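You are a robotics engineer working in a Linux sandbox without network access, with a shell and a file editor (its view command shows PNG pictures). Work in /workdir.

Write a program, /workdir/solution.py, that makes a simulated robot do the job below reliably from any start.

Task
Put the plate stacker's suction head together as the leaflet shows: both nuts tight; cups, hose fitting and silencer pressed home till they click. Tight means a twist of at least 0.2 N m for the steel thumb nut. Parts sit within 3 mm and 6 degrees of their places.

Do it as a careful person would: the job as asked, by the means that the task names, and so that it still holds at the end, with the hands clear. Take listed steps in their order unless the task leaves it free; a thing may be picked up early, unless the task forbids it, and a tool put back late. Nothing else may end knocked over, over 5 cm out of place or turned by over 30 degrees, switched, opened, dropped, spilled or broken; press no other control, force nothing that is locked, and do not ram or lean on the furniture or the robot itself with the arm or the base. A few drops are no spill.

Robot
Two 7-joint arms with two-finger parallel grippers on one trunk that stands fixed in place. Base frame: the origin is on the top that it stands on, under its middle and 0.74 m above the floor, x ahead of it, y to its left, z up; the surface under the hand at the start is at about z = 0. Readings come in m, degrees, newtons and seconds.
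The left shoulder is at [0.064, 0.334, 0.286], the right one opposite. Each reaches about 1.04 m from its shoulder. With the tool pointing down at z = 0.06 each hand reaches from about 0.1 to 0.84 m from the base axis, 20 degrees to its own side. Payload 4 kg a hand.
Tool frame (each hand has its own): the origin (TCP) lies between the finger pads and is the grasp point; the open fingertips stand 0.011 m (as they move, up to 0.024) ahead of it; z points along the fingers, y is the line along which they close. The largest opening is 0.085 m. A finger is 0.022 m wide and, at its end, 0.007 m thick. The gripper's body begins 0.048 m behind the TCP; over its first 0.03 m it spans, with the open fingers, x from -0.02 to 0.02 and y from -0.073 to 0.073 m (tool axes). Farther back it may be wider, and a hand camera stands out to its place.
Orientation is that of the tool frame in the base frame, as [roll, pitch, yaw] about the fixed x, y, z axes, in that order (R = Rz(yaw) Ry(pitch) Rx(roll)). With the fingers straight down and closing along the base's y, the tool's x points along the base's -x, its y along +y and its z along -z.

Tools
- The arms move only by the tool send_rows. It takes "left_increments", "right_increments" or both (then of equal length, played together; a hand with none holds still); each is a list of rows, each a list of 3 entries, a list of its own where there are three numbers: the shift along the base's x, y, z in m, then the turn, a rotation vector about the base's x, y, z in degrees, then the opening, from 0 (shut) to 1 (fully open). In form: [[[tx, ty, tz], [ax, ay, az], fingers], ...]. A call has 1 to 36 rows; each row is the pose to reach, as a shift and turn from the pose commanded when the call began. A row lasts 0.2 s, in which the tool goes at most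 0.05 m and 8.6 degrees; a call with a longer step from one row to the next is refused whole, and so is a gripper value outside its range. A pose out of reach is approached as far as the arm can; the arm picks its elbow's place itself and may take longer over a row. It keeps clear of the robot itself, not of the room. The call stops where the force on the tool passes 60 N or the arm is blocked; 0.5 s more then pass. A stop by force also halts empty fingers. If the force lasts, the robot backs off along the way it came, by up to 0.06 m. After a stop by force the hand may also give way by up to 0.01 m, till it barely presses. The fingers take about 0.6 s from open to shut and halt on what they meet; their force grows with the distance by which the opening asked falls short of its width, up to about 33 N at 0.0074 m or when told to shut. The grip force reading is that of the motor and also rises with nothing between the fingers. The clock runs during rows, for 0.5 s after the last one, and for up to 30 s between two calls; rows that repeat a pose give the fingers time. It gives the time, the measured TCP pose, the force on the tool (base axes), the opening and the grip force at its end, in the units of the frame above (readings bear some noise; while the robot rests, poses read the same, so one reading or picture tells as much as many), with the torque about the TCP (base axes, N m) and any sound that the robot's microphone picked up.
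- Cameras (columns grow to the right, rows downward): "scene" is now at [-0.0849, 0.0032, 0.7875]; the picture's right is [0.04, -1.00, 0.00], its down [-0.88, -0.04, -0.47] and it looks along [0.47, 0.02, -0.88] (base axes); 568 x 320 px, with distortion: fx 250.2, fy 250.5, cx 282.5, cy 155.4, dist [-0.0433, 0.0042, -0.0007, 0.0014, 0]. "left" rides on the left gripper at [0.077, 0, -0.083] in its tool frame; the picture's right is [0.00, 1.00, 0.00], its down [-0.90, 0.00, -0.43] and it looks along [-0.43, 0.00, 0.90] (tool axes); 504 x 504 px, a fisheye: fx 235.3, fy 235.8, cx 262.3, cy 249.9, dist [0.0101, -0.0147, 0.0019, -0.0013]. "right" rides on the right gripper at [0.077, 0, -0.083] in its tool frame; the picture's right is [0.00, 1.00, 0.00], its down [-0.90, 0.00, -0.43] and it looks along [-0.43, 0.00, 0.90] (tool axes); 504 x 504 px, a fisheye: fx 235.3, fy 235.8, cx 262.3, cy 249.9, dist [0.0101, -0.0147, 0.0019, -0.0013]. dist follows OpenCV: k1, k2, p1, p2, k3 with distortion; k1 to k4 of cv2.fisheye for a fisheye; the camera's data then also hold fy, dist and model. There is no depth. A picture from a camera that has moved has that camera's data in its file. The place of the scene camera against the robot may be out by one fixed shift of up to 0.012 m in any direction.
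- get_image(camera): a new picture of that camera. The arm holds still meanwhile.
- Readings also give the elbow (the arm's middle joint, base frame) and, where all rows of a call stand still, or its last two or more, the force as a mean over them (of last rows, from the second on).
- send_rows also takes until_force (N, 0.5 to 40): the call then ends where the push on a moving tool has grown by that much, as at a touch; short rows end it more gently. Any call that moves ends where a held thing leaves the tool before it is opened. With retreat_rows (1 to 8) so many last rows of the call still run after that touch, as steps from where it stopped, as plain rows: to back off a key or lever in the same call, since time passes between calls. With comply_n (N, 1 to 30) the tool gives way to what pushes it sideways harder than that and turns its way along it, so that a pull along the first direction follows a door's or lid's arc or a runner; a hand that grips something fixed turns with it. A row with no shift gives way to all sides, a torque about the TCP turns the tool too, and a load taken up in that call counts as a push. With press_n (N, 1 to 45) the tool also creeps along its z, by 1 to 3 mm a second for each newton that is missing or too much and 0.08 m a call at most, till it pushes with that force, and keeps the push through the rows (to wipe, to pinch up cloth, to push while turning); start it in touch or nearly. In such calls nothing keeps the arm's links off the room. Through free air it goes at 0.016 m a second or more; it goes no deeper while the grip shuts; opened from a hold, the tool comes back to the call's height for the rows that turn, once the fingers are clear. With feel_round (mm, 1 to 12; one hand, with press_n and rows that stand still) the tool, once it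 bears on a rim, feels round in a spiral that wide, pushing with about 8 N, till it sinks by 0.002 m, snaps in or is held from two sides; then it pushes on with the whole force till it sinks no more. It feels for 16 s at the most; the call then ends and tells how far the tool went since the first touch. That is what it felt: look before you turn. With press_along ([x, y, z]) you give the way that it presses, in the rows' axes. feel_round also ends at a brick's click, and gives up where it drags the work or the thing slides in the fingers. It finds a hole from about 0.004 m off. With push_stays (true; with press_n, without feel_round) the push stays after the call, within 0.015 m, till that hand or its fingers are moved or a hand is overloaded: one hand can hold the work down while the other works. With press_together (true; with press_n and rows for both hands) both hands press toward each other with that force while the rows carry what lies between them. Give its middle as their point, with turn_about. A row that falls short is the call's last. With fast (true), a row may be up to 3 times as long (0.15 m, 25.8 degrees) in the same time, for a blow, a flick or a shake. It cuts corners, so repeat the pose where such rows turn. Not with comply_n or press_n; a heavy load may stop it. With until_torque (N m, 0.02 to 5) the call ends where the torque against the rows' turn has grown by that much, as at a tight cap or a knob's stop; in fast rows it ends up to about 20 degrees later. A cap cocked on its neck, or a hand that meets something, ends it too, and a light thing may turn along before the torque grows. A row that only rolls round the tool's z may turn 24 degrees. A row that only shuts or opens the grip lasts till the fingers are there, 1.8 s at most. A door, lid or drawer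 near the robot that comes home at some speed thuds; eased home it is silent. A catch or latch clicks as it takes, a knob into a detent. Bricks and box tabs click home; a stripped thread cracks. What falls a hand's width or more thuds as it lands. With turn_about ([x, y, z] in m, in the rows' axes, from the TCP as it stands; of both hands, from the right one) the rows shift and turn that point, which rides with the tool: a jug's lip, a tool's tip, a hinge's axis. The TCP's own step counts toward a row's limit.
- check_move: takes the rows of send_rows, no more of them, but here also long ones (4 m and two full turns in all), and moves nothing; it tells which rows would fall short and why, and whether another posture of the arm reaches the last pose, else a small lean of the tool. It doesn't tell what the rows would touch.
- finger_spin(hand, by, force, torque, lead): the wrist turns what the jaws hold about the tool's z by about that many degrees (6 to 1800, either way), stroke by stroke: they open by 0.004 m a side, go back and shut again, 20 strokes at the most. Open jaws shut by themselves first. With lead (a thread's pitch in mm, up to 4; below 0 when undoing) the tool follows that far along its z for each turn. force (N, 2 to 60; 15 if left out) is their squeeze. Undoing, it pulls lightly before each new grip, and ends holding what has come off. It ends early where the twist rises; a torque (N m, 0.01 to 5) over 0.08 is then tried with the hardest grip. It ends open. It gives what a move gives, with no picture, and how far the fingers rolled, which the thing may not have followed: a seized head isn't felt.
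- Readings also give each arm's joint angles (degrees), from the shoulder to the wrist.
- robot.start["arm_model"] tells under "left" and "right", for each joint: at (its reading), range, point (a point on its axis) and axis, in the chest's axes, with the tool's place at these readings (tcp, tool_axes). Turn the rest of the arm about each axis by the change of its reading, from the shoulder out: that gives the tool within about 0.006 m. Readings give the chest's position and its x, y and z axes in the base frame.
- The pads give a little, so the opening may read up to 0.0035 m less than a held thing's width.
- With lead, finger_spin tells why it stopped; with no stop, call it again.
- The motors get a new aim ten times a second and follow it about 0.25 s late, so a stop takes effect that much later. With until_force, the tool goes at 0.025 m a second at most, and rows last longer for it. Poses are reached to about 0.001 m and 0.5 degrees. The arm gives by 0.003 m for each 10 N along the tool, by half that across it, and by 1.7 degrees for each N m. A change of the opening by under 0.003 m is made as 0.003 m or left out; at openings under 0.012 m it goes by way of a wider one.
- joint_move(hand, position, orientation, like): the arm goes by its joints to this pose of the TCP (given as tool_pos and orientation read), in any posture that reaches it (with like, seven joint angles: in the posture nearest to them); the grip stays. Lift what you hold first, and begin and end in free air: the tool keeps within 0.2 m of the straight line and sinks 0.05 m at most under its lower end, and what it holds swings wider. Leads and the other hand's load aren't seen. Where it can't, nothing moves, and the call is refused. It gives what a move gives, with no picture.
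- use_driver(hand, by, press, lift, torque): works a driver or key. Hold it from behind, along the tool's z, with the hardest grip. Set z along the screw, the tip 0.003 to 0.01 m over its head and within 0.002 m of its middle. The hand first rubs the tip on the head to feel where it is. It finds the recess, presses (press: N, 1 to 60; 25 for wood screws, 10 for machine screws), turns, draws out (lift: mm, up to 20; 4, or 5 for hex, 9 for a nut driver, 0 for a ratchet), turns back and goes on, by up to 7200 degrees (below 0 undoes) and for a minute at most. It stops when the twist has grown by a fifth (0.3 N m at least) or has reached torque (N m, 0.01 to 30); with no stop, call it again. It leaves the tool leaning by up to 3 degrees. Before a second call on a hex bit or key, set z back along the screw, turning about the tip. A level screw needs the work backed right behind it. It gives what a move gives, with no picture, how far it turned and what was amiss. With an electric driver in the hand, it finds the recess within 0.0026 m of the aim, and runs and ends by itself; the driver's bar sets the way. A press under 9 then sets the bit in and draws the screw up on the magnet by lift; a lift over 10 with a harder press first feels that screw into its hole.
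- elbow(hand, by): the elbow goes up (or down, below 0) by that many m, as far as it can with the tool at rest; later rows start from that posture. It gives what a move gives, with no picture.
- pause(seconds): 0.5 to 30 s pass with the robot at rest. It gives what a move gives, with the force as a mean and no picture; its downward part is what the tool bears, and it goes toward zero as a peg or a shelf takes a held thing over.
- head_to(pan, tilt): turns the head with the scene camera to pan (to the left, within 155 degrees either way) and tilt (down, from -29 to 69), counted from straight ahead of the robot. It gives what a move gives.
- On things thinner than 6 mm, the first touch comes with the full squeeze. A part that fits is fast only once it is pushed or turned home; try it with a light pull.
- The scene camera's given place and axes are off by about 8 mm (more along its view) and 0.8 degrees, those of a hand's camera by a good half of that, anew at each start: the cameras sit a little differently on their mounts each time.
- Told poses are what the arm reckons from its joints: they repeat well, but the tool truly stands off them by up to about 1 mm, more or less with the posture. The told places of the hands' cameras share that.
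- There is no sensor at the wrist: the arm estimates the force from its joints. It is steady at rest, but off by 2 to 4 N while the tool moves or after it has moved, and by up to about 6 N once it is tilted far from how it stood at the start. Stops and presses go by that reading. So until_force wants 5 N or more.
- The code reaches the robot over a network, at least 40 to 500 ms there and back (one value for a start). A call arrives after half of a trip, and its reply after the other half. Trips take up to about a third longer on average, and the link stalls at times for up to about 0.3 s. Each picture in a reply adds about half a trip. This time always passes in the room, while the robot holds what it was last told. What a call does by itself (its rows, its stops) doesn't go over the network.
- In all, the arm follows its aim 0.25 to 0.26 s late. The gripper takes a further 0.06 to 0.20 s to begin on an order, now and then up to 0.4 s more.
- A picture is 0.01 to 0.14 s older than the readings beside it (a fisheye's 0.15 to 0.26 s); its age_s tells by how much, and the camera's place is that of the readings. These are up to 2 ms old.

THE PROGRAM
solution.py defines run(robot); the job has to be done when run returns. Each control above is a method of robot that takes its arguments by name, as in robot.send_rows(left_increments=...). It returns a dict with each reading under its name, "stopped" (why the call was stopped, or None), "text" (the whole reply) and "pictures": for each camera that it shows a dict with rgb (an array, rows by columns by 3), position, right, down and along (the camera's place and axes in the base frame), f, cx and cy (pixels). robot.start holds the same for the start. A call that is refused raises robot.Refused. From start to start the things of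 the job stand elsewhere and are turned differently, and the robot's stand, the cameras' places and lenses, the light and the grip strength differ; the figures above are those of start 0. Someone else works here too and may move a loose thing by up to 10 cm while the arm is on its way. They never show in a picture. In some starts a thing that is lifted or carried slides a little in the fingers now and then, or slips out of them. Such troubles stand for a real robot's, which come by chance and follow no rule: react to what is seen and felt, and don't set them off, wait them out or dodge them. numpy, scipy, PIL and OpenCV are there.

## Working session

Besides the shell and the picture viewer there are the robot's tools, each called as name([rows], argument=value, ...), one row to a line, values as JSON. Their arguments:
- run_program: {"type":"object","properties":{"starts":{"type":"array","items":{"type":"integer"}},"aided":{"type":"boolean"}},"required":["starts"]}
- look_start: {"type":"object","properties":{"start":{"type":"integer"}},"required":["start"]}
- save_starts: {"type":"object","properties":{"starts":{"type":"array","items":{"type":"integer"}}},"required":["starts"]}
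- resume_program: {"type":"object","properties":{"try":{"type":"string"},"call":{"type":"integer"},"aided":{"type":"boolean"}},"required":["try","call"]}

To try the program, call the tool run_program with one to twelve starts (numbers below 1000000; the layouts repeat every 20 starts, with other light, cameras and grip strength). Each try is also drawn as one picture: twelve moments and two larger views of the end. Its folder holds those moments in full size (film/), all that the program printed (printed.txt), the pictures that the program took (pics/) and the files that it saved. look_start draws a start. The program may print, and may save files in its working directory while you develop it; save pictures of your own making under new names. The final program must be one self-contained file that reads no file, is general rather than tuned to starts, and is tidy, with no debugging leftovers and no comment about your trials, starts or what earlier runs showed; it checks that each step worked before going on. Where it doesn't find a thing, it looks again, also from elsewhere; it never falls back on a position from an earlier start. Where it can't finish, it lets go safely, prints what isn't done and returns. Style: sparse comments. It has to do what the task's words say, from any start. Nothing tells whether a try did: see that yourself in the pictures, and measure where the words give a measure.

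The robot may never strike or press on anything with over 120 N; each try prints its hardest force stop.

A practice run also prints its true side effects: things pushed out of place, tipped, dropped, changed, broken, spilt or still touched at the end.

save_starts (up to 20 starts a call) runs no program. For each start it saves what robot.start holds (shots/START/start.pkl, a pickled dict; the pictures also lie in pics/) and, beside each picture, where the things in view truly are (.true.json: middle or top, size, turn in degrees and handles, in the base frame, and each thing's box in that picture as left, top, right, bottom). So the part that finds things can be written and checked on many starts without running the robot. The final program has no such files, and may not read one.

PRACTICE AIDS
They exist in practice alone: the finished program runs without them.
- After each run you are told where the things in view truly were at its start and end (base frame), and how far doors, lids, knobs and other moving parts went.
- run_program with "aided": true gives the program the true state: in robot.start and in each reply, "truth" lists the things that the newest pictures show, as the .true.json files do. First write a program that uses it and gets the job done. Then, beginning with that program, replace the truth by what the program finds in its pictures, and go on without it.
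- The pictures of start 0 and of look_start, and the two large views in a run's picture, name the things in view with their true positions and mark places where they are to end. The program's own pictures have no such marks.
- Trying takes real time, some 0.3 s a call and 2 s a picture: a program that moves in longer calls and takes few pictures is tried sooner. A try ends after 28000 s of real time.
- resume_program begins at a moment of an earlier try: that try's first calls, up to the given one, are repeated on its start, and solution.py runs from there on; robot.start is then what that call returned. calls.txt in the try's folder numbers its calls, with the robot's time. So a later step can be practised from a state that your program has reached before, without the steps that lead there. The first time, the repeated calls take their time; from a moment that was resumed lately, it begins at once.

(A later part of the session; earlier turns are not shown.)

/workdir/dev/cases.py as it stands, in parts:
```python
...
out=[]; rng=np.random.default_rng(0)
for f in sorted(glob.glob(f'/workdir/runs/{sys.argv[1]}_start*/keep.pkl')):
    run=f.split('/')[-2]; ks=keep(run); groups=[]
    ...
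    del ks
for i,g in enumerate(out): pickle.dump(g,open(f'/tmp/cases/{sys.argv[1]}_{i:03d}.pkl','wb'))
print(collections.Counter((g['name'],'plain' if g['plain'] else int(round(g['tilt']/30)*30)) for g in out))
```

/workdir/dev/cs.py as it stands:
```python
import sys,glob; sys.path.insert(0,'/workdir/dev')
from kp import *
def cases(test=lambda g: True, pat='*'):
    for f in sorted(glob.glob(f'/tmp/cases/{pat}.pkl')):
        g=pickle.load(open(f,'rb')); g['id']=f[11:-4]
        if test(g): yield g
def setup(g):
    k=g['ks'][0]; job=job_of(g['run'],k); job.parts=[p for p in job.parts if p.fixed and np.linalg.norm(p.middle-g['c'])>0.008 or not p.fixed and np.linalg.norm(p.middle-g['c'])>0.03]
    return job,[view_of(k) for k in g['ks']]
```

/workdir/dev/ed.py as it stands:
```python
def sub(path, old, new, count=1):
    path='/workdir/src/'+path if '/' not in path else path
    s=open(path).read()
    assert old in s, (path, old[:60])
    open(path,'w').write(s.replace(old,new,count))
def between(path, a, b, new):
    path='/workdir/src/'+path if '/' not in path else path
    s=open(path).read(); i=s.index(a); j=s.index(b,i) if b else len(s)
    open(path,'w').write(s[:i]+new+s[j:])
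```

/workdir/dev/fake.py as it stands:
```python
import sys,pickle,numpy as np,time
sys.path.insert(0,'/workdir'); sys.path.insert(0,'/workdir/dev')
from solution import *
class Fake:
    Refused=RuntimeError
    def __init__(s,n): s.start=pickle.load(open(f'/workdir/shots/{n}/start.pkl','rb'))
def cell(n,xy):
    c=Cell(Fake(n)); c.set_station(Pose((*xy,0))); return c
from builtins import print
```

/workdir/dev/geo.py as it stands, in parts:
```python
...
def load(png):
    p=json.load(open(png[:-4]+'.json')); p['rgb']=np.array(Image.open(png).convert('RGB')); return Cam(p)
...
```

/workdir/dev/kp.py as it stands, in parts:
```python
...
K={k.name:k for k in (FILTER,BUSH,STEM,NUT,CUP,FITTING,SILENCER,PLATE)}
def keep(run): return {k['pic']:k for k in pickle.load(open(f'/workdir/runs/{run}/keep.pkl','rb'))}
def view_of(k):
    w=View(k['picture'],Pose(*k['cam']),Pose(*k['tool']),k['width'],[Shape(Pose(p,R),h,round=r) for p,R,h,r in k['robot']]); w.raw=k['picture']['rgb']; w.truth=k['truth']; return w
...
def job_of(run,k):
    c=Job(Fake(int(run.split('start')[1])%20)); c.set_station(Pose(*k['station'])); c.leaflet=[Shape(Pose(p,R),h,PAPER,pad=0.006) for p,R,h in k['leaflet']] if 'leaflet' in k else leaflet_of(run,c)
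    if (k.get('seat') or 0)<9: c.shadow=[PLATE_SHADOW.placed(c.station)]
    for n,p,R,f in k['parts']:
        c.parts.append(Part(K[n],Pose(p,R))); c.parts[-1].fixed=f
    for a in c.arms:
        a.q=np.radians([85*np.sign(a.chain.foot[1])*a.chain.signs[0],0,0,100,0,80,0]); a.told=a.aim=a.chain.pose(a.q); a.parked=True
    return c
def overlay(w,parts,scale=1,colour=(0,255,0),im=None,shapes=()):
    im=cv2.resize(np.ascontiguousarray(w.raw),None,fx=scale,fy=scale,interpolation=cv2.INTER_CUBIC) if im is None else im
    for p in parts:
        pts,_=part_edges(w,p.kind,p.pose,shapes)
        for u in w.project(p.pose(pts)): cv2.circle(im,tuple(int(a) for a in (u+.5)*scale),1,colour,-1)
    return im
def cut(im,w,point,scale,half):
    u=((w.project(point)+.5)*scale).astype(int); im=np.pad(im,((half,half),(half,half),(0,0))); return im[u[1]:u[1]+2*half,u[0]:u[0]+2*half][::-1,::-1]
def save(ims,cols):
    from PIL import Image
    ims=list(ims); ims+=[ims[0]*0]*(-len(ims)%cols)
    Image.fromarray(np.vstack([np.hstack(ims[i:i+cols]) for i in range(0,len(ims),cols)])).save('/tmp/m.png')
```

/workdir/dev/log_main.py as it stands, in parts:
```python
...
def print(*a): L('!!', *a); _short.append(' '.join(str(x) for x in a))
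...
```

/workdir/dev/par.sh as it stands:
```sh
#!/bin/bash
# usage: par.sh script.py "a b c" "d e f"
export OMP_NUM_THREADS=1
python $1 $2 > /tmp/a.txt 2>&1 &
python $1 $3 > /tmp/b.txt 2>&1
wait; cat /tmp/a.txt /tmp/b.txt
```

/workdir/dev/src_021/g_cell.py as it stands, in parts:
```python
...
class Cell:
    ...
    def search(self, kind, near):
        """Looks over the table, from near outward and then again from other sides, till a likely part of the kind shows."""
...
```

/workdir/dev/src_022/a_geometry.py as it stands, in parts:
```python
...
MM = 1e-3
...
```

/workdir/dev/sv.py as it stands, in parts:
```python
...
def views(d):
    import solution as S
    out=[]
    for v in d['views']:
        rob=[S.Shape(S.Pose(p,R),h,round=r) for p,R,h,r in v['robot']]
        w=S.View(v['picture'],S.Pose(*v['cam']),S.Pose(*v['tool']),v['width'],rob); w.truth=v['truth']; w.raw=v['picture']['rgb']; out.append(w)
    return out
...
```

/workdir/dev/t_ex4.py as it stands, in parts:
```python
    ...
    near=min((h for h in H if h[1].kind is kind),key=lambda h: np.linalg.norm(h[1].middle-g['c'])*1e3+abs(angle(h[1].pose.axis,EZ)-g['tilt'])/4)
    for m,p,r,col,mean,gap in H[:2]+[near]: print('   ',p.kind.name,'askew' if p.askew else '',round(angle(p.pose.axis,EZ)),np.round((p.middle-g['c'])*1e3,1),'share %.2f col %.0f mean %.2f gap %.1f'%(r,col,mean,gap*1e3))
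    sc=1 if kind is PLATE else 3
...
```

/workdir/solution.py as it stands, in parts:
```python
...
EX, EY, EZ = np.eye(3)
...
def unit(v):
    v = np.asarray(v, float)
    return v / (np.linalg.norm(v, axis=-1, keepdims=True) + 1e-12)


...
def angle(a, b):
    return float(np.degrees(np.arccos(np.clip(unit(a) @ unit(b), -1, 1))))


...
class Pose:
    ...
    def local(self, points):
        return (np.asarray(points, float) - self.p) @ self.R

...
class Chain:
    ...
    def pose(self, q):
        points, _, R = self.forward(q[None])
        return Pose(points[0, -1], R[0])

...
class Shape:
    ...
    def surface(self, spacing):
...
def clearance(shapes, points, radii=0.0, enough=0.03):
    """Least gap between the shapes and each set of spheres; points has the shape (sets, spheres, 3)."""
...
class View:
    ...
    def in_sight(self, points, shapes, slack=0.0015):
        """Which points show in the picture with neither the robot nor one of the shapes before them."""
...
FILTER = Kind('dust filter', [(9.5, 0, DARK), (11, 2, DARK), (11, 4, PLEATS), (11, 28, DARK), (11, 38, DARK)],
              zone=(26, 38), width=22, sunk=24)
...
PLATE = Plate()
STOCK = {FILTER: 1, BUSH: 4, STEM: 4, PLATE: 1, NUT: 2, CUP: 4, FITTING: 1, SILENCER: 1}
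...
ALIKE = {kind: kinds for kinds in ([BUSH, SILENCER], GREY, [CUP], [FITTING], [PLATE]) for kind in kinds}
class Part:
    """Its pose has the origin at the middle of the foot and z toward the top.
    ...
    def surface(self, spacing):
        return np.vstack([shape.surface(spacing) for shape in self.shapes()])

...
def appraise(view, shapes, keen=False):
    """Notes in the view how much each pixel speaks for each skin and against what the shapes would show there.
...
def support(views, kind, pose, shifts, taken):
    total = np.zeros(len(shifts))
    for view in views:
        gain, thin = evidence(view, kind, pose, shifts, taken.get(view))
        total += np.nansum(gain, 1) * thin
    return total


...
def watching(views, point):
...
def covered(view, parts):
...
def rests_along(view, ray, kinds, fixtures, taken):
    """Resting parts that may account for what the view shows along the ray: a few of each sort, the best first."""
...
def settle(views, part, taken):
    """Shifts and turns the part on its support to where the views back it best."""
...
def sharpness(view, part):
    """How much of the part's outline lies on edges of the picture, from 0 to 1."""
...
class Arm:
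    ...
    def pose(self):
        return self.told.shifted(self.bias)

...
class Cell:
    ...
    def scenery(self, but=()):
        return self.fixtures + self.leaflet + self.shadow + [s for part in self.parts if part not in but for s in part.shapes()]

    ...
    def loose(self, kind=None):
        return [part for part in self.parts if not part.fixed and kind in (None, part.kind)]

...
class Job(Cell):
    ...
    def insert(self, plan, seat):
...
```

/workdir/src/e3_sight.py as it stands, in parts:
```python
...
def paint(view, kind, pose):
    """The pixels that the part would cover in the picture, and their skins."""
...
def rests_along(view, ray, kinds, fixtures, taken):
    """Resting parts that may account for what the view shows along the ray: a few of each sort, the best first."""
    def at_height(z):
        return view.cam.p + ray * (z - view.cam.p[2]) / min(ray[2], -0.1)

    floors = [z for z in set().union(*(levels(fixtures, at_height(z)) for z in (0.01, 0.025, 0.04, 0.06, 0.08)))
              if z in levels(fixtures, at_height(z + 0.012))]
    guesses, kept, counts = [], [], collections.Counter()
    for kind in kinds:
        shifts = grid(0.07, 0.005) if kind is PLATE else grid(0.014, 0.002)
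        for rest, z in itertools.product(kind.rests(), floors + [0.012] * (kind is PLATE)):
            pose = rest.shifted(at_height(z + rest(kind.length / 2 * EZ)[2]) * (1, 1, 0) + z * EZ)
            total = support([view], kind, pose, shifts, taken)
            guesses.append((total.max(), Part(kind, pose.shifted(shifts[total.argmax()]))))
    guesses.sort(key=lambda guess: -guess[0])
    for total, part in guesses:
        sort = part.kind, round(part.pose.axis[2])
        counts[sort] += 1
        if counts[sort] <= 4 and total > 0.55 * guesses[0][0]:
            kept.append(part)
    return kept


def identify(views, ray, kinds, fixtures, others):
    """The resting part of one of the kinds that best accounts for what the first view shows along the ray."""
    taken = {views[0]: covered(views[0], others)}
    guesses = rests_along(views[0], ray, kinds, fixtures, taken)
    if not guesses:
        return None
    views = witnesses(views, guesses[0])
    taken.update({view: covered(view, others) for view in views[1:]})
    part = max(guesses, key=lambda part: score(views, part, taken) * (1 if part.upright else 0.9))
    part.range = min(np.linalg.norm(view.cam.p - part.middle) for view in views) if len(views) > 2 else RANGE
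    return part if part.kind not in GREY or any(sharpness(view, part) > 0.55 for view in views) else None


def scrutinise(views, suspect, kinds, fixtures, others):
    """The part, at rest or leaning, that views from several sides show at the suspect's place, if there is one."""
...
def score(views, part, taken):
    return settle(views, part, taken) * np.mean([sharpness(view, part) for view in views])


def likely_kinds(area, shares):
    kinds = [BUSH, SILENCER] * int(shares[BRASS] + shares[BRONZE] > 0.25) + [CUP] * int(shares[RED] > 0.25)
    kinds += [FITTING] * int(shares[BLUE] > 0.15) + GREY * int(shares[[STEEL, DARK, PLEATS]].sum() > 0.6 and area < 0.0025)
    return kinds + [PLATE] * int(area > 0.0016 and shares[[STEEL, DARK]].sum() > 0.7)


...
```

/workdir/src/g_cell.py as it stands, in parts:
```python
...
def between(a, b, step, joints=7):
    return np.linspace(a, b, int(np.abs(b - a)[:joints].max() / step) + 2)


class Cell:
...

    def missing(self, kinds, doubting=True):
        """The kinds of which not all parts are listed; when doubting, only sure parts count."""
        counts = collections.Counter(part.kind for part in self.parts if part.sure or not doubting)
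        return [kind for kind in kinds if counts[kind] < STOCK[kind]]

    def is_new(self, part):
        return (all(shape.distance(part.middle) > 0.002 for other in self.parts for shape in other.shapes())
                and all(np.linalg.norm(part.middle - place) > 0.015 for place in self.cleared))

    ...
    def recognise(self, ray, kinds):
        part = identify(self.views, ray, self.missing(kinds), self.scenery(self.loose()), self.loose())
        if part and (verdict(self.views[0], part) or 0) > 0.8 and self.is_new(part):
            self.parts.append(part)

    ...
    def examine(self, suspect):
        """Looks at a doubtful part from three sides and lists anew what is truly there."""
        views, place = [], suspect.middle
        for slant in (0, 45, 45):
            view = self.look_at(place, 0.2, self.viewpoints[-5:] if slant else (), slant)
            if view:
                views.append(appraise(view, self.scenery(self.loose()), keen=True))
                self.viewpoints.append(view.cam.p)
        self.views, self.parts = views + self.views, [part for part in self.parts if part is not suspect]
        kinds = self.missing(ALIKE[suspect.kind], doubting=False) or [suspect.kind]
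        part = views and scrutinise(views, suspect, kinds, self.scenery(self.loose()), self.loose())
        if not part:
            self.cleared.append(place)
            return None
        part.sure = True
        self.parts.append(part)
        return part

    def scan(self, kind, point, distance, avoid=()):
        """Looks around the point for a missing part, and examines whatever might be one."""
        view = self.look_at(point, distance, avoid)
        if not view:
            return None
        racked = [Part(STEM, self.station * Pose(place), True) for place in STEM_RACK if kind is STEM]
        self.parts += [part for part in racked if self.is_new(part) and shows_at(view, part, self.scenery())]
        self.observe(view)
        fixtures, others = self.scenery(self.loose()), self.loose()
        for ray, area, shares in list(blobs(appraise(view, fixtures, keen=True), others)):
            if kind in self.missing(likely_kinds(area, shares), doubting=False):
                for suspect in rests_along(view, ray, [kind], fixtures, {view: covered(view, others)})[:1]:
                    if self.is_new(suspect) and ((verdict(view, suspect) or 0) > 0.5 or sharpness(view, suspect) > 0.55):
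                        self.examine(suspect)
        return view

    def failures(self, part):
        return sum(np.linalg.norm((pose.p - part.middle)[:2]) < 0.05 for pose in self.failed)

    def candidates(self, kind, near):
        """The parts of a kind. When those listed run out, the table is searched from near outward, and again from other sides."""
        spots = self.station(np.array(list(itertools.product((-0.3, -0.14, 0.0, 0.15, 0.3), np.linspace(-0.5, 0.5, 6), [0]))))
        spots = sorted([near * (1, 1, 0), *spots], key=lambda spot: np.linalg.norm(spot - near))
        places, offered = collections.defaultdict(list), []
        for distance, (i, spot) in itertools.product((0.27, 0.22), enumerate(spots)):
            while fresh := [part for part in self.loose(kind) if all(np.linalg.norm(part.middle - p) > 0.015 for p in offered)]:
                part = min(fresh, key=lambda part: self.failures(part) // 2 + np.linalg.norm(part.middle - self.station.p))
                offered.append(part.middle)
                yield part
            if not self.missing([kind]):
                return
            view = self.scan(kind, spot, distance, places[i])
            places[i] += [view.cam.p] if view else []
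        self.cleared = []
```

```bash
cd /workdir && cat > dev/t_id.py <<'EOF'
"""Dumps the guesses of identify for true loose parts in single views."""
import sys; sys.path.insert(0,'/workdir/dev')
from cs import *
import solution as S, inspect
exec(inspect.getsource(S.rests_along).replace('0.55 *','0.1 *'),S.__dict__)
out=[]
for run in sys.argv[2:]:
    ks=keep(run); seen=collections.Counter()
    for n in sorted(ks):
        k=ks[n]
        if n<10 or k['held'] or not k['truth']: continue
        v=None
        for t in k['truth']:
            kind=K.get(t['name'].replace('steel ','')); c=np.array(t['centre'])
            if kind is None or len(ALIKE[kind])<2 or c[2]>0.03 or np.linalg.norm(c-k['cam'][0])>0.3: continue
            key=(kind,tuple(np.round(c,2)))
            if seen[key]>=(4 if kind is FILTER else 2): continue
            if v is None: job=job_of(run,k); fx=job.scenery(job.loose()); v=appraise(view_of(k),fx)
            if not watching([v],c) or not v.in_sight(c[None],fx)[0]: continue
            seen[key]+=1; others=[p for p in job.loose() if np.linalg.norm(p.middle-c)>0.025]; taken={v:covered(v,others)}
            G=S.rests_along(v,unit(c-v.cam.p),ALIKE[kind],fx,taken); 
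            H=[dict(kind=p.kind.name,up=p.upright,tilt=angle(p.pose.axis,EZ),pre=float(support([v],p.kind,p.pose,np.zeros((1,3)),taken)[0]),col=float(settle([v],p,taken)),sharp=sharpness(v,p),err=np.linalg.norm(p.middle-c)) for p in G]
            out.append(dict(run=run,n=n,kind=kind.name,tilt=t['tilt'],H=H))
    del ks
pickle.dump(out,open(f'/tmp/id_{sys.argv[1]}.p','wb')); print(len(out))
EOF
timeout 575 dev/par.sh dev/t_id.py "0 022_start100 022_start101 022_start104 022_start105 022_start116 022_start109" "1 022_start107 022_start111 022_start112 022_start115 022_start119 022_start103"
cat > dev/t_id2.py <<'EOF'
import pickle,numpy as np,itertools,collections
D=sum((pickle.load(open(f'/tmp/id_{i}.p','rb')) for i in (0,1)),[]); D=[d for d in D if d['H']]
print(collections.Counter(d['kind'] for d in D))
for th,kh,up in itertools.product((0.55,0.3,0.1),(1,2,3),(0.9,0.8)):
    bad=collections.Counter(); pose=0
    for d in D:
        top=max(h['pre'] for h in d['H']); H=[h for h in d['H'] if h['pre']>=th*top] or d['H']
        h=max(H,key=lambda h:h['col']*h['sharp']**kh*(1 if h['up'] else up))
        if h['kind']!=d['kind']: bad[d['kind'][-6:],h['kind'][-6:]]+=1
        elif abs(h['tilt']-d['tilt'])>30: pose+=1
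    print(th,kh,up,sum(bad.values()),'pose',pose,dict(bad))
EOF
python dev/t_id2.py
```

```text
127
166
Counter({'guide bush': 123, 'thumb nut': 85, 'dust filter': 64, 'silencer': 11, 'plunger stem': 10})
0.55 1 0.9 20 pose 8 {('filter', 'mb nut'): 16, ('e bush', 'lencer'): 1, ('mb nut', 'r stem'): 3}
0.55 1 0.8 21 pose 10 {('filter', 'mb nut'): 16, ('e bush', 'lencer'): 1, ('mb nut', 'r stem'): 4}
0.55 2 0.9 11 pose 7 {('filter', 'mb nut'): 7, ('e bush', 'lencer'): 1, ('mb nut', 'r stem'): 3}
0.55 2 0.8 12 pose 9 {('filter', 'mb nut'): 7, ('e bush', 'lencer'): 1, ('mb nut', 'r stem'): 4}
0.55 3 0.9 6 pose 6 {('filter', 'mb nut'): 2, ('e bush', 'lencer'): 1, ('mb nut', 'r stem'): 3}
0.55 3 0.8 7 pose 9 {('filter', 'mb nut'): 2, ('e bush', 'lencer'): 1, ('mb nut', 'r stem'): 4}
0.3 1 0.9 20 pose 8 {('filter', 'mb nut'): 16, ('e bush', 'lencer'): 1, ('mb nut', 'r stem'): 3}
0.3 1 0.8 21 pose 10 {('filter', 'mb nut'): 16, ('e bush', 'lencer'): 1, ('mb nut', 'r stem'): 4}
0.3 2 0.9 10 pose 7 {('filter', 'mb nut'): 6, ('e bush', 'lencer'): 1, ('mb nut', 'r stem'): 3}
0.3 2 0.8 11 pose 9 {('filter', 'mb nut'): 6, ('e bush', 'lencer'): 1, ('mb nut', 'r stem'): 4}
0.3 3 0.9 5 pose 6 {('filter', 'mb nut'): 1, ('e bush', 'lencer'): 1, ('mb nut', 'r stem'): 3}
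0.3 3 0.8 6 pose 9 {('filter', 'mb nut'): 1, ('e bush', 'lencer'): 1, ('mb nut', 'r stem'): 4}
0.1 1 0.9 20 pose 8 {('filter', 'mb nut'): 16, ('e bush', 'lencer'): 1, ('mb nut', 'r stem'): 3}
0.1 1 0.8 21 pose 10 {('filter', 'mb nut'): 16, ('e bush', 'lencer'): 1, ('mb nut', 'r stem'): 4}
0.1 2 0.9 10 pose 7 {('filter', 'mb nut'): 6, ('e bush', 'lencer'): 1, ('mb nut', 'r stem'): 3}
0.1 2 0.8 11 pose 9 {('filter', 'mb nut'): 6, ('e bush', 'lencer'): 1, ('mb nut', 'r stem'): 4}
0.1 3 0.9 5 pose 6 {('filter', 'mb nut'): 1, ('e bush', 'lencer'): 1, ('mb nut', 'r stem'): 3}
0.1 3 0.8 6 pose 9 {('filter', 'mb nut'): 1, ('e bush', 'lencer'): 1, ('mb nut', 'r stem'): 4}
```

```bash
cd /workdir && python3 - <<'EOF'
import sys; sys.path.insert(0,'dev')
from ed import *
sub('e3_sight.py', "total > 0.55 * guesses[0][0]", "total > 0.3 * guesses[0][0]")
sub('e3_sight.py', "return settle(views, part, taken) * np.mean([sharpness(view, part) for view in views])", "return settle(views, part, taken) * np.mean([sharpness(view, part) for view in views]) ** 3")
sub('e3_sight.py', '''    """The resting part of one of the kinds that best accounts for what the first view shows along the ray."""''', '''    """The resting part that best accounts for what the first view shows along the ray; kinds holds their odds."""''')
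sub('e3_sight.py', "score(views, part, taken) * (1 if part.upright else 0.9))", "score(views, part, taken) * kinds[part.kind] * (1 if part.upright else 0.9))")
between('g_cell.py', "    def missing(", "    def is_new(", '''    def unlisted(self, kind, sure=False):
        """How many parts of the kind are not listed, or not listed as sure."""
        return STOCK[kind] - sum(part.kind is kind and (part.sure or not sure) for part in self.parts)

''')
sub('g_cell.py', "        part = identify(self.views, ray, self.missing(kinds), self.scenery(self.loose()), self.loose())\n", """        odds = {kind: 1 if self.unlisted(kind) > 0 else 0.5 for kind in kinds if self.unlisted(kind, sure=True) > 0}
        part = identify(self.views, ray, odds, self.scenery(self.loose()), self.loose())
""")
sub('g_cell.py', "self.missing(ALIKE[suspect.kind], doubting=False) or [suspect.kind]", "[kind for kind in ALIKE[suspect.kind] if self.unlisted(kind) > 0] or [suspect.kind]")
sub('g_cell.py', "if kind in self.missing(likely_kinds(area, shares), doubting=False):", "if kind in likely_kinds(area, shares) and self.unlisted(kind) > 0:")
sub('g_cell.py', "if not self.missing([kind]):", "if self.unlisted(kind, sure=True) < 1:")
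sub('g_cell.py', """                        self.examine(suspect)
        return view
""", """                        self.examine(suspect)
        for other in self.loose():
            doubtful = other.kind is not kind and not other.sure and (self.failed or self.unlisted(other.kind) < 0)
            if doubtful and other.kind in ALIKE[kind] and self.unlisted(kind) > 0 and watching([view], other.middle):
                self.examine(other)
        return view
""")
EOF
./build.sh; grep -n "pic \|examined" runs/022_start103/log.txt | sed -n 9,26p | cut -c1-100 | tr '\n' ';'
cat > dev/t_ex5.py <<'EOF'
"""scrutinise on given pictures: RUN KIND x y z(mm, station) pic pic pic"""
import sys; sys.path.insert(0,'/workdir/dev')
from cs import *
import solution as S
run=sys.argv[1]; kind=K[sys.argv[2]]; ks=keep(run); ims=[]
for spec in sys.argv[3:]:
    pics=list(map(int,spec.split(','))); k=ks[pics[0]]; job=job_of(run,k); views=[view_of(ks[n]) for n in pics]
    T=[t for n in pics for t in ks[n]['truth'] if kind.name in t['name']]; v=views[0]
    t=min(T,key=lambda t:np.linalg.norm(np.cross(t['centre']-v.cam.p,v.cam.axis))); c=np.array(t['centre'])
    job.parts=[p for p in job.parts if p.fixed or np.linalg.norm(p.middle-c)>0.025]
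    fx=job.scenery(job.loose()); others=job.loose()
    for v in views: appraise(v,fx,True)
    s=Part(kind,Pose(c+(0.002,-0.002,0)-kind.length/2*EZ)); H=[]; _r=S.refine
    def rf(vs,p,shapes,*a):
        r=_r(vs,p,shapes,*a); taken={v:covered(v,others) for v in views}
        col=support(vs,p.kind,p.pose,np.zeros((1,3)),taken)[0]; gap=clearance(shapes,p.surface(0.004)[None])[0]
        H.append((col*r*np.exp(min(gap+.0015,0)/.006),p,r,col,col/sum(len(paint(v,p.kind,p.pose)[0]) for v in vs),gap)); return r
    S.refine=rf; res=scrutinise(views,s,[kind],fx,others); S.refine=_r
    print(spec,'truth tilt',t['tilt'],np.round(job.station.local(c)*1e3),'result',bool(res)); H.sort(key=lambda h:-h[0])
    near=min(H,key=lambda h: np.linalg.norm(h[1].middle-c)*1e3+abs(angle(h[1].pose.axis,EZ)-t['tilt'])/4)
    for m,p,r,col,mean,gap in H[:3]+[near]: print('   ',p.kind.name,'askew' if p.askew else '',round(angle(p.pose.axis,EZ)),np.round((p.middle-c)*1e3,1),'share %.2f col %.0f mean %.2f gap %.1f'%(r,col,mean,gap*1e3))
    sc=1 if kind is PLATE else 3
    ims+=[cut(overlay(v,[res or near[1]],sc),v,c,sc,130) for v in views]
    for v in views:
        g=np.float32(v.gain); best=g[1:].argmax(0)+1; pal=np.array([(0,0,0),(200,200,200),(90,90,160),(255,255,0),(255,160,0),(160,80,0),(0,0,255),(255,0,0)],np.uint8)
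        m=pal[best]*np.clip(g[1:].max(0)/2,0,1)[...,None]; ims.append(cut(cv2.resize(np.uint8(m),None,fx=sc,fy=sc,interpolation=0),v,c,sc,130))
save(ims,6)
EOF
```

```text
21:  c43 pic 10 left;35:  c57 pic 11 left;45:  c67 pic 12 left;49:  c70 pic 13 left;53:  c74 pic 14 left;55:  c76 pic 15 left;56:  c78 pic 16 left;57:  c80 pic 17 left;58:  c83 pic 18 left;59:   examined dust filter [-0.0, -3.8, 63.6] -> None truth-belief [0.7, -2.6, -2.6] tilt 68;61:  c85 pic 19 left;62:  c87 pic 20 left;63:  c89 pic 21 left;64:  c91 pic 22 left;65:   examined dust filter [5.3, -18.8, 70.9] -> None truth-belief [-4.6, 12.3, -9.9] tilt 68;67:  c93 pic 23 left;69:  c95 pic 24 left;71:  c97 pic 25 left;
```

```bash
cd /workdir && python dev/t_ex5.py 022_start103 "dust filter" 16,17,18 20,21,22
```

```text
16,17,18 truth tilt 68 [ 1. -6. 61.] result False
    dust filter  90 [-0.8  2.6  2.3] share 0.38 col 1430 mean 0.37 gap 0.0
    dust filter  90 [-1.5  2.3  2. ] share 0.36 col 1446 mean 0.38 gap -0.1
    dust filter  90 [0.6 2.3 2.5] share 0.32 col 1335 mean 0.35 gap 0.3
    dust filter askew 67 [ 0.4  0.1 -1.2] share 0.59 col 2059 mean 0.59 gap -9.7
20,21,22 truth tilt 68 [ 1. -6. 61.] result False
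    dust filter  90 [-0.8 -0.4  1.7] share 0.32 col 1146 mean 0.32 gap -0.3
    dust filter  90 [-0.6 -0.5  1.9] share 0.33 col 1115 mean 0.31 gap -0.1
    dust filter  90 [0.3 0.5 1.8] share 0.32 col 939 mean 0.26 gap -0.2
    dust filter  90 [0.3 0.5 1.8] share 0.32 col 939 mean 0.26 gap -0.2
```

View /tmp/m.png

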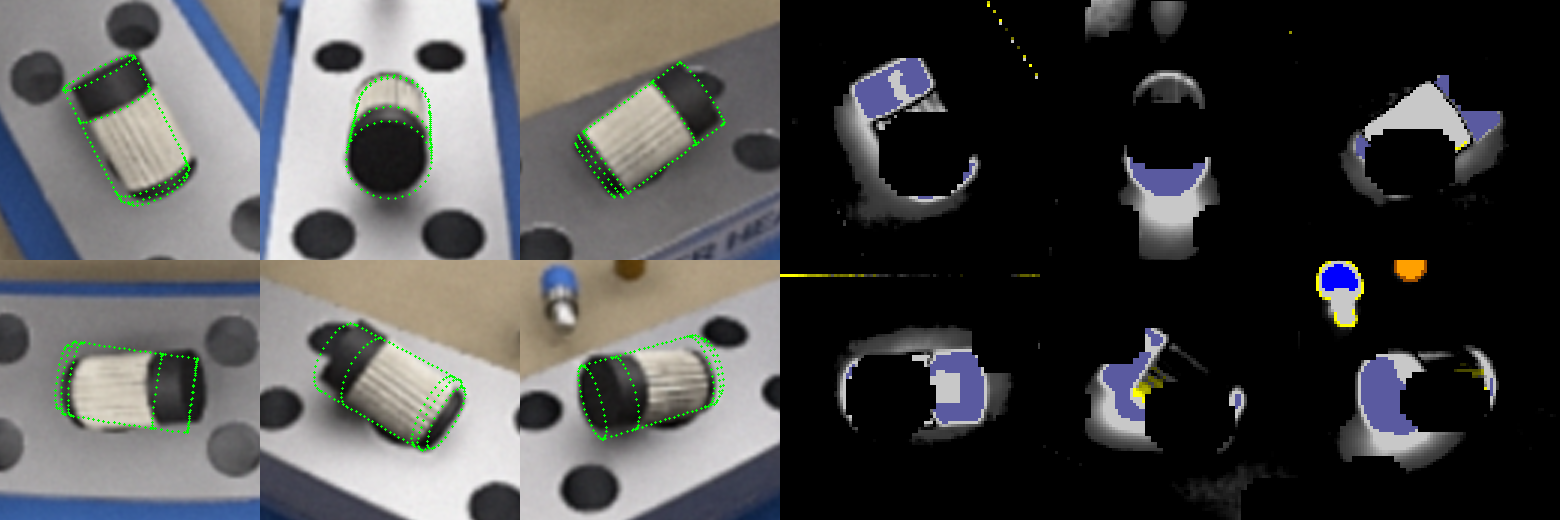

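```bash
cd /workdir && cat > dev/cases2.py <<'EOF'
"""Cases from the real examinations of a run."""
import sys,glob,re; sys.path.insert(0,'/workdir/dev')
from kp import *
i=0
for f in sorted(glob.glob(f'/workdir/runs/{sys.argv[1]}_start*/keep.pkl')):
    run=f.split('/')[-2]; ks=keep(run); pics=[]
    for l in open(f.replace('keep.pkl','log.txt')):
        m=re.match(r'  c\d+ pic (\d+)',l)
        if m: pics.append(int(m[1]))
        m=re.match(r'   examined ([a-z ]+) (\[.*?\]) -> (.*)',l)
        if not m: continue
        ch=pics[-3:]; k=ks[ch[0]]; st=Pose(*k['station']); v=view_of(k); s=np.array(eval(m[2]))*MM+st.p
        T=[t for n in ch for t in ks[n]['truth'] or [] if K.get(t['name'].replace('steel ','')) in ALIKE[K[m[1]]] and not any(fx and np.linalg.norm(Pose(p,R)(K[nm].length/2*EZ)-t['centre'])<0.004 for nm,p,R,fx in k['parts'])]
        t=min(T,key=lambda t:np.linalg.norm(t['centre']-s),default=None)
        if t is None or np.linalg.norm(t['centre']-s)>0.035: g=dict(run=run,name=m[1],c=s,tilt=-1,phantom=True)
        else: g=dict(run=run,name=t['name'].replace('steel ',''),c=np.array(t['centre']),tilt=t['tilt'],phantom=False)
        g.update(local=st.local(g['c']),plain=False,ks=[ks[n] for n in ch],pics=ch,said=m[3]); pickle.dump(g,open(f'/tmp/cases/{sys.argv[1]}_{i:03d}.pkl','wb'))
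        r=re.search(r"\('([a-z ]+)', (\[.*?\]), 'tilt', (\d+)",m[3])
        ok=(not r) if g['phantom'] else bool(r) and r[1]==g['name'] and np.linalg.norm(np.array(eval(r[2]))*MM+st.p-g['c'])<0.0025 and abs(int(r[3])-g['tilt'])<9
        if not ok: print(i,run,ch,'PHANTOM' if g['phantom'] else '',g['name'],g['tilt'],np.round(g['local']*1e3),'|',m[3][:130].replace('truth-belief','T'))
        i+=1
    del ks
print(i)
EOF
python dev/cases2.py 022
```

```text
7 022_start100 [82, 83, 84]  keeper plate 0 [ 99. 259.  15.] | ('keeper plate', [98.9, 257.0, 8.9], 'tilt', 3, 'askew') T [0.4, 1.5, 6.1] tilt 0
12 022_start100 [128, 129, 130] PHANTOM hose fitting -1 [ 116. -116.    8.] | ('hose fitting', [116.0, -115.5, 7.8], 'tilt', 90, '') 
13 022_start100 [133, 134, 135] PHANTOM hose fitting -1 [107. -83.   8.] | ('hose fitting', [107.2, -82.8, 8.5], 'tilt', 90, '') 
14 022_start100 [139, 140, 141] PHANTOM silencer -1 [174.  16.   8.] | ('silencer', [174.1, 16.3, 8.5], 'tilt', 90, '') 
15 022_start100 [144, 145, 146] PHANTOM silencer -1 [171.  23.   8.] | ('silencer', [171.4, 22.9, 8.2], 'tilt', 90, '') 
23 022_start101 [104, 105, 106] PHANTOM hose fitting -1 [-84.   8.   8.] | ('hose fitting', [-84.0, 8.2, 8.2], 'tilt', 90, '') 
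24 022_start101 [111, 112, 113] PHANTOM hose fitting -1 [-111.  143.    8.] | ('hose fitting', [-110.8, 143.3, 8.3], 'tilt', 90, '') 
25 022_start101 [115, 116, 117] PHANTOM hose fitting -1 [ 99. 400.   8.] | ('hose fitting', [99.5, 399.6, 8.1], 'tilt', 90, '') 
26 022_start101 [121, 122, 123] PHANTOM silencer -1 [101.  -3.   9.] | ('silencer', [100.7, -3.3, 9.1], 'tilt', 90, '') 
27 022_start101 [126, 127, 128] PHANTOM silencer -1 [102.  87.   9.] | ('silencer', [101.9, 87.2, 8.5], 'tilt', 90, '') 
28 022_start101 [131, 132, 133] PHANTOM silencer -1 [127. -25.   8.] | ('silencer', [127.2, -25.4, 8.5], 'tilt', 90, '') 
29 022_start101 [135, 136, 137] PHANTOM silencer -1 [-152.   25.    9.] | ('silencer', [-151.2, 25.0, 9.0], 'tilt', 90, '') 
30 022_start103 [16, 17, 18]  dust filter 68 [ 1. -6. 61.] | None T [0.7, -2.6, -2.6] tilt 68
31 022_start103 [20, 21, 22]  dust filter 68 [ 1. -6. 61.] | None T [-4.6, 12.3, -9.9] tilt 68
43 022_start104 [57, 58, 59] PHANTOM plunger stem -1 [ 28. 129.  40.] | ('plunger stem', [26.5, 126.0, 84.8], 'tilt', 0, '') T [-0.5, -0.4, 0.2] tilt 0
44 022_start104 [73, 74, 75]  keeper plate 0 [102. 259.  15.] | None T [-2.3, 11.9, 11.8] tilt 0
49 022_start104 [114, 115, 116] PHANTOM hose fitting -1 [97. 38.  8.] | ('hose fitting', [96.3, 39.2, 8.3], 'tilt', 90, '') 
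50 022_start104 [119, 120, 121] PHANTOM hose fitting -1 [-107.   60.    8.] | ('hose fitting', [-107.2, 59.1, 8.0], 'tilt', 90, '') 
51 022_start104 [123, 124, 125] PHANTOM hose fitting -1 [-150.  -49.    8.] | ('hose fitting', [-149.7, -50.2, 8.1], 'tilt', 90, '') 
52 022_start104 [129, 130, 131] PHANTOM silencer -1 [ 156. -172.    8.] | ('silencer', [156.8, -171.0, 8.4], 'tilt', 90, '') 
53 022_start104 [133, 134, 135] PHANTOM silencer -1 [ 125. -200.    8.] | ('silencer', [126.1, -198.8, 8.4], 'tilt', 90, '') 
55 022_start105 [21, 22, 23]  guide bush 69 [10. 32. 59.] | ('guide bush', [10.2, 32.3, 61.6], 'tilt', 82, '') T [-0.2, -0.8, -2.6] tilt 69
63 022_start105 [114, 115, 116] PHANTOM hose fitting -1 [-119. -107.    8.] | ('hose fitting', [-118.9, -107.4, 8.3], 'tilt', 90, '') 
64 022_start105 [118, 119, 120] PHANTOM hose fitting -1 [-150.  -50.    8.] | ('hose fitting', [-149.7, -49.6, 8.2], 'tilt', 90, '') 
65 022_start105 [124, 125, 126] PHANTOM silencer -1 [-104.   43.    9.] | ('silencer', [-104.0, 43.4, 8.7], 'tilt', 90, '') 
71 022_start107 [53, 54, 55]  plunger stem 97 [-37. 268.  40.] | ('plunger stem', [-33.8, 266.9, 39.5], 'tilt', 96, '') T [-3.4, 0.8, 0.5] tilt 97
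72 022_start107 [58, 59, 60]  plunger stem 97 [-36. 269.  40.] | ('plunger stem', [-30.6, 268.2, 39.9], 'tilt', 96, '') T [-5.6, 0.6, 0.1] tilt 97
95 022_start109 [91, 92, 93] PHANTOM hose fitting -1 [-97. -44.   8.] | ('hose fitting', [-97.0, -43.0, 8.5], 'tilt', 90, '') 
96 022_start109 [95, 96, 97] PHANTOM hose fitting -1 [-150.  175.    8.] | ('hose fitting', [-149.2, 176.0, 8.3], 'tilt', 90, '') 
97 022_start109 [101, 102, 103] PHANTOM silencer -1 [  54. -476.    9.] | ('silencer', [52.2, -475.9, 8.6], 'tilt', 90, '') 
98 022_start109 [107, 108, 109] PHANTOM silencer -1 [ 218. -173.    9.] | ('silencer', [217.4, -174.4, 8.7], 'tilt', 90, '') 
99 022_start109 [112, 113, 114] PHANTOM silencer -1 [ 208. -171.    9.] | ('silencer', [207.0, -171.6, 8.7], 'tilt', 90, '') 
100 022_start109 [116, 117, 118] PHANTOM silencer -1 [147. 101.   9.] | ('silencer', [147.2, 100.0, 8.7], 'tilt', 90, '') 
115 022_start111 [134, 135, 136] PHANTOM silencer -1 [   0. -118.   73.] | ('silencer', [0.8, -118.1, 72.4], 'tilt', 0, '') 
116 022_start111 [141, 142, 143] PHANTOM silencer -1 [  -4. -174.    8.] | ('silencer', [-3.2, -174.1, 8.2], 'tilt', 90, '') 
117 022_start111 [145, 146, 147] PHANTOM silencer -1 [130.  -0.   9.] | ('silencer', [130.3, 0.5, 9.2], 'tilt', 90, '') 
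136 022_start112 [176, 177, 178] PHANTOM hose fitting -1 [  70. -384.    8.] | ('hose fitting', [71.5, -383.2, 8.3], 'tilt', 90, '') 
137 022_start112 [181, 182, 183] PHANTOM hose fitting -1 [-89. 123.   8.] | ('hose fitting', [-89.3, 122.8, 8.1], 'tilt', 90, '') 
138 022_start112 [185, 186, 187] PHANTOM hose fitting -1 [-150.   50.    8.] | ('hose fitting', [-149.9, 49.1, 8.2], 'tilt', 90, '') 
139 022_start112 [191, 192, 193] PHANTOM silencer -1 [159. -22.   8.] | ('silencer', [159.7, -20.9, 8.4], 'tilt', 90, '') 
140 022_start112 [196, 197, 198] PHANTOM silencer -1 [ 254. -450.    8.] | ('silencer', [256.1, -448.6, 8.3], 'tilt', 90, '') 
150 022_start115 [127, 128, 129] PHANTOM hose fitting -1 [ 232. -316.    8.] | ('hose fitting', [232.4, -315.4, 8.1], 'tilt', 90, '') 
151 022_start115 [131, 132, 133] PHANTOM hose fitting -1 [125. 125.   8.] | ('hose fitting', [125.0, 124.8, 8.1], 'tilt', 90, '') 
152 022_start115 [137, 138, 139] PHANTOM silencer -1 [   2. -176.    8.] | ('silencer', [2.3, -176.7, 8.6], 'tilt', 98, 'askew') 
153 022_start115 [142, 143, 144] PHANTOM silencer -1 [   3. -177.   11.] | ('silencer', [2.6, -176.2, 8.5], 'tilt', 90, '') 
154 022_start115 [146, 147, 148] PHANTOM silencer -1 [120. -49.   8.] | ('silencer', [119.8, -49.3, 8.5], 'tilt', 90, '') 
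163 022_start116 [112, 113, 114] PHANTOM hose fitting -1 [  91. -150.    8.] | ('hose fitting', [90.5, -149.5, 8.5], 'tilt', 90, '') 
165 022_start116 [122, 123, 124] PHANTOM silencer -1 [149. -50.   8.] | ('silencer', [149.0, -50.0, 8.4], 'tilt', 90, '') 
171 022_start119 [81, 82, 83]  thumb nut 90 [-12.  46.  85.] | ('thumb nut', [-9.8, 50.0, 85.4], 'tilt', 90, '') T [-2.6, -3.6, -0.4] tilt 90
185 022_start119 [170, 171, 172] PHANTOM silencer -1 [-208. -200.    8.] | ('silencer', [-207.7, -200.4, 8.4], 'tilt', 90, '') 
186
```

```bash
cd /workdir && grep -h "^!!" runs/022_*/log.txt | sed 's/^!! [a-z ]*: //' | cut -c1-70 | sort | uniq -c | sort -rn; grep -v "^  c[0-9]" runs/022_start112/log.txt | awk '/== suction/{n++} n>=2{print} /## FAILED/{exit}' | grep -v "   plan" | cut -c1-200 | tail -42
```

```text
     85 it slipped out of the fingers
     11 !! The suction head is assembled.
      4 it is not where it was seen
      3 there is no clear way for the left arm
      2 the fingers did not close on it
      2 it did not go in
      1 it does not go home
      1 !! Stopped: DEV lost.
      1 !! Not done: keeper plate, thumb nut, thumb nut, suction cup, suction 
   examined suction cup [-126.1, -28.7, 11.3] -> ('suction cup', [-126.2, -28.6, 11.3], 'tilt', 73, '') truth-belief [0.5, -0.5, -0.3] tilt 73
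   measured suction cup [-126.1, -28.8, 11.8] tilt 72 share 0.63  truth-belief [0.4, -0.3, -0.8] tilt 73
   examined suction cup [124.2, 76.7, 11.3] -> ('suction cup', [124.1, 76.9, 11.3], 'tilt', 73, '') truth-belief [0.1, -0.0, -0.3] tilt 73
   measured suction cup [124.5, 76.8, 11.4] tilt 73 share 0.65  truth-belief [-0.3, 0.1, -0.4] tilt 73
   examined suction cup [-149.8, 49.3, 11.4] -> ('suction cup', [-149.8, 49.3, 11.4], 'tilt', 0, '') truth-belief [0.0, -0.4, -0.4] tilt 0
   measured suction cup [-150.0, 49.0, 11.4] tilt 1 share 0.57  truth-belief [0.2, -0.1, -0.4] tilt 0
   in hand truth-belief [-0.3, -0.1, 0.2] tilt 1
## OFF 2.2 0.1
   left 1.7
   shows True 0.53 [-0.4, -0.1, -0.1] truth-belief [0.4, -0.0, 0.0] tilt 0
== suction cup [-17.0, -36.0, 91.0] cpu 235
   scanned [-16.8, -36.1, 0.0] [(' cup', [69.0, 116.0, 11.0])]
   examined suction cup [60.6, 110.4, 10.5] -> None truth-belief [-43.4, -74.5, 91.5] tilt 0
   scanned [0.6, -100.0, 0.0] [(' cup', [10.0, 96.0, 84.0])]
   examined suction cup [16.1, 96.3, 83.5] -> None truth-belief [1.2, -60.4, 18.5] tilt 0
   scanned [-0.6, 100.0, 0.0] []
   scanned [-139.4, -100.8, 0.0] []
   scanned [150.6, -99.2, 0.0] []
   scanned [-140.6, 99.2, 0.0] []
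   scanned [149.4, 100.8, 0.0] [(' cup', [-21.0, 6.0, 84.0])]
!! suction cup: it is not where it was seen
   shows False 0.15 [0.5, -0.7, 0.2] truth-belief [34.1, 1.0, 0.0] tilt 0
   scanned [-21.1, 5.9, 0.0] [(' cup', [52.0, 109.0, 49.0])]
   examined suction cup [44.8, 100.5, 49.2] -> None truth-belief [-27.6, -64.6, 52.8] tilt 0
   scanned [-21.1, 5.9, 0.0] [(' cup', [112.0, 46.0, 11.0])]
   examined suction cup [106.6, 37.2, 10.9] -> None truth-belief [-89.4, -1.3, 91.1] tilt 0
   scanned [-0.6, 100.0, 0.0] [(' cup', [-1.0, 6.0, 84.0])]
   examined suction cup [8.3, 15.3, 83.3] -> None truth-belief [8.9, 20.6, 18.7] tilt 0
   scanned [0.6, -100.0, 0.0] []
   scanned [-140.6, 99.2, 0.0] []
   scanned [-139.4, -100.8, 0.0] []
   scanned [149.4, 100.8, 0.0] []
   scanned [150.6, -99.2, 0.0] []
   scanned [-300.6, 98.3, 0.0] []
   scanned [-1.7, 300.0, 0.0] []
   scanned [-299.4, -101.7, 0.0] []
   scanned [1.7, -300.0, 0.0] []
   scanned [-141.7, 299.2, 0.0] []
   scanned [-138.3, -300.8, 0.0] []
   scanned [299.4, 101.7, 0.0] []
   scanned [300.6, -98.3, 0.0] []
## FAILED suction cup
```

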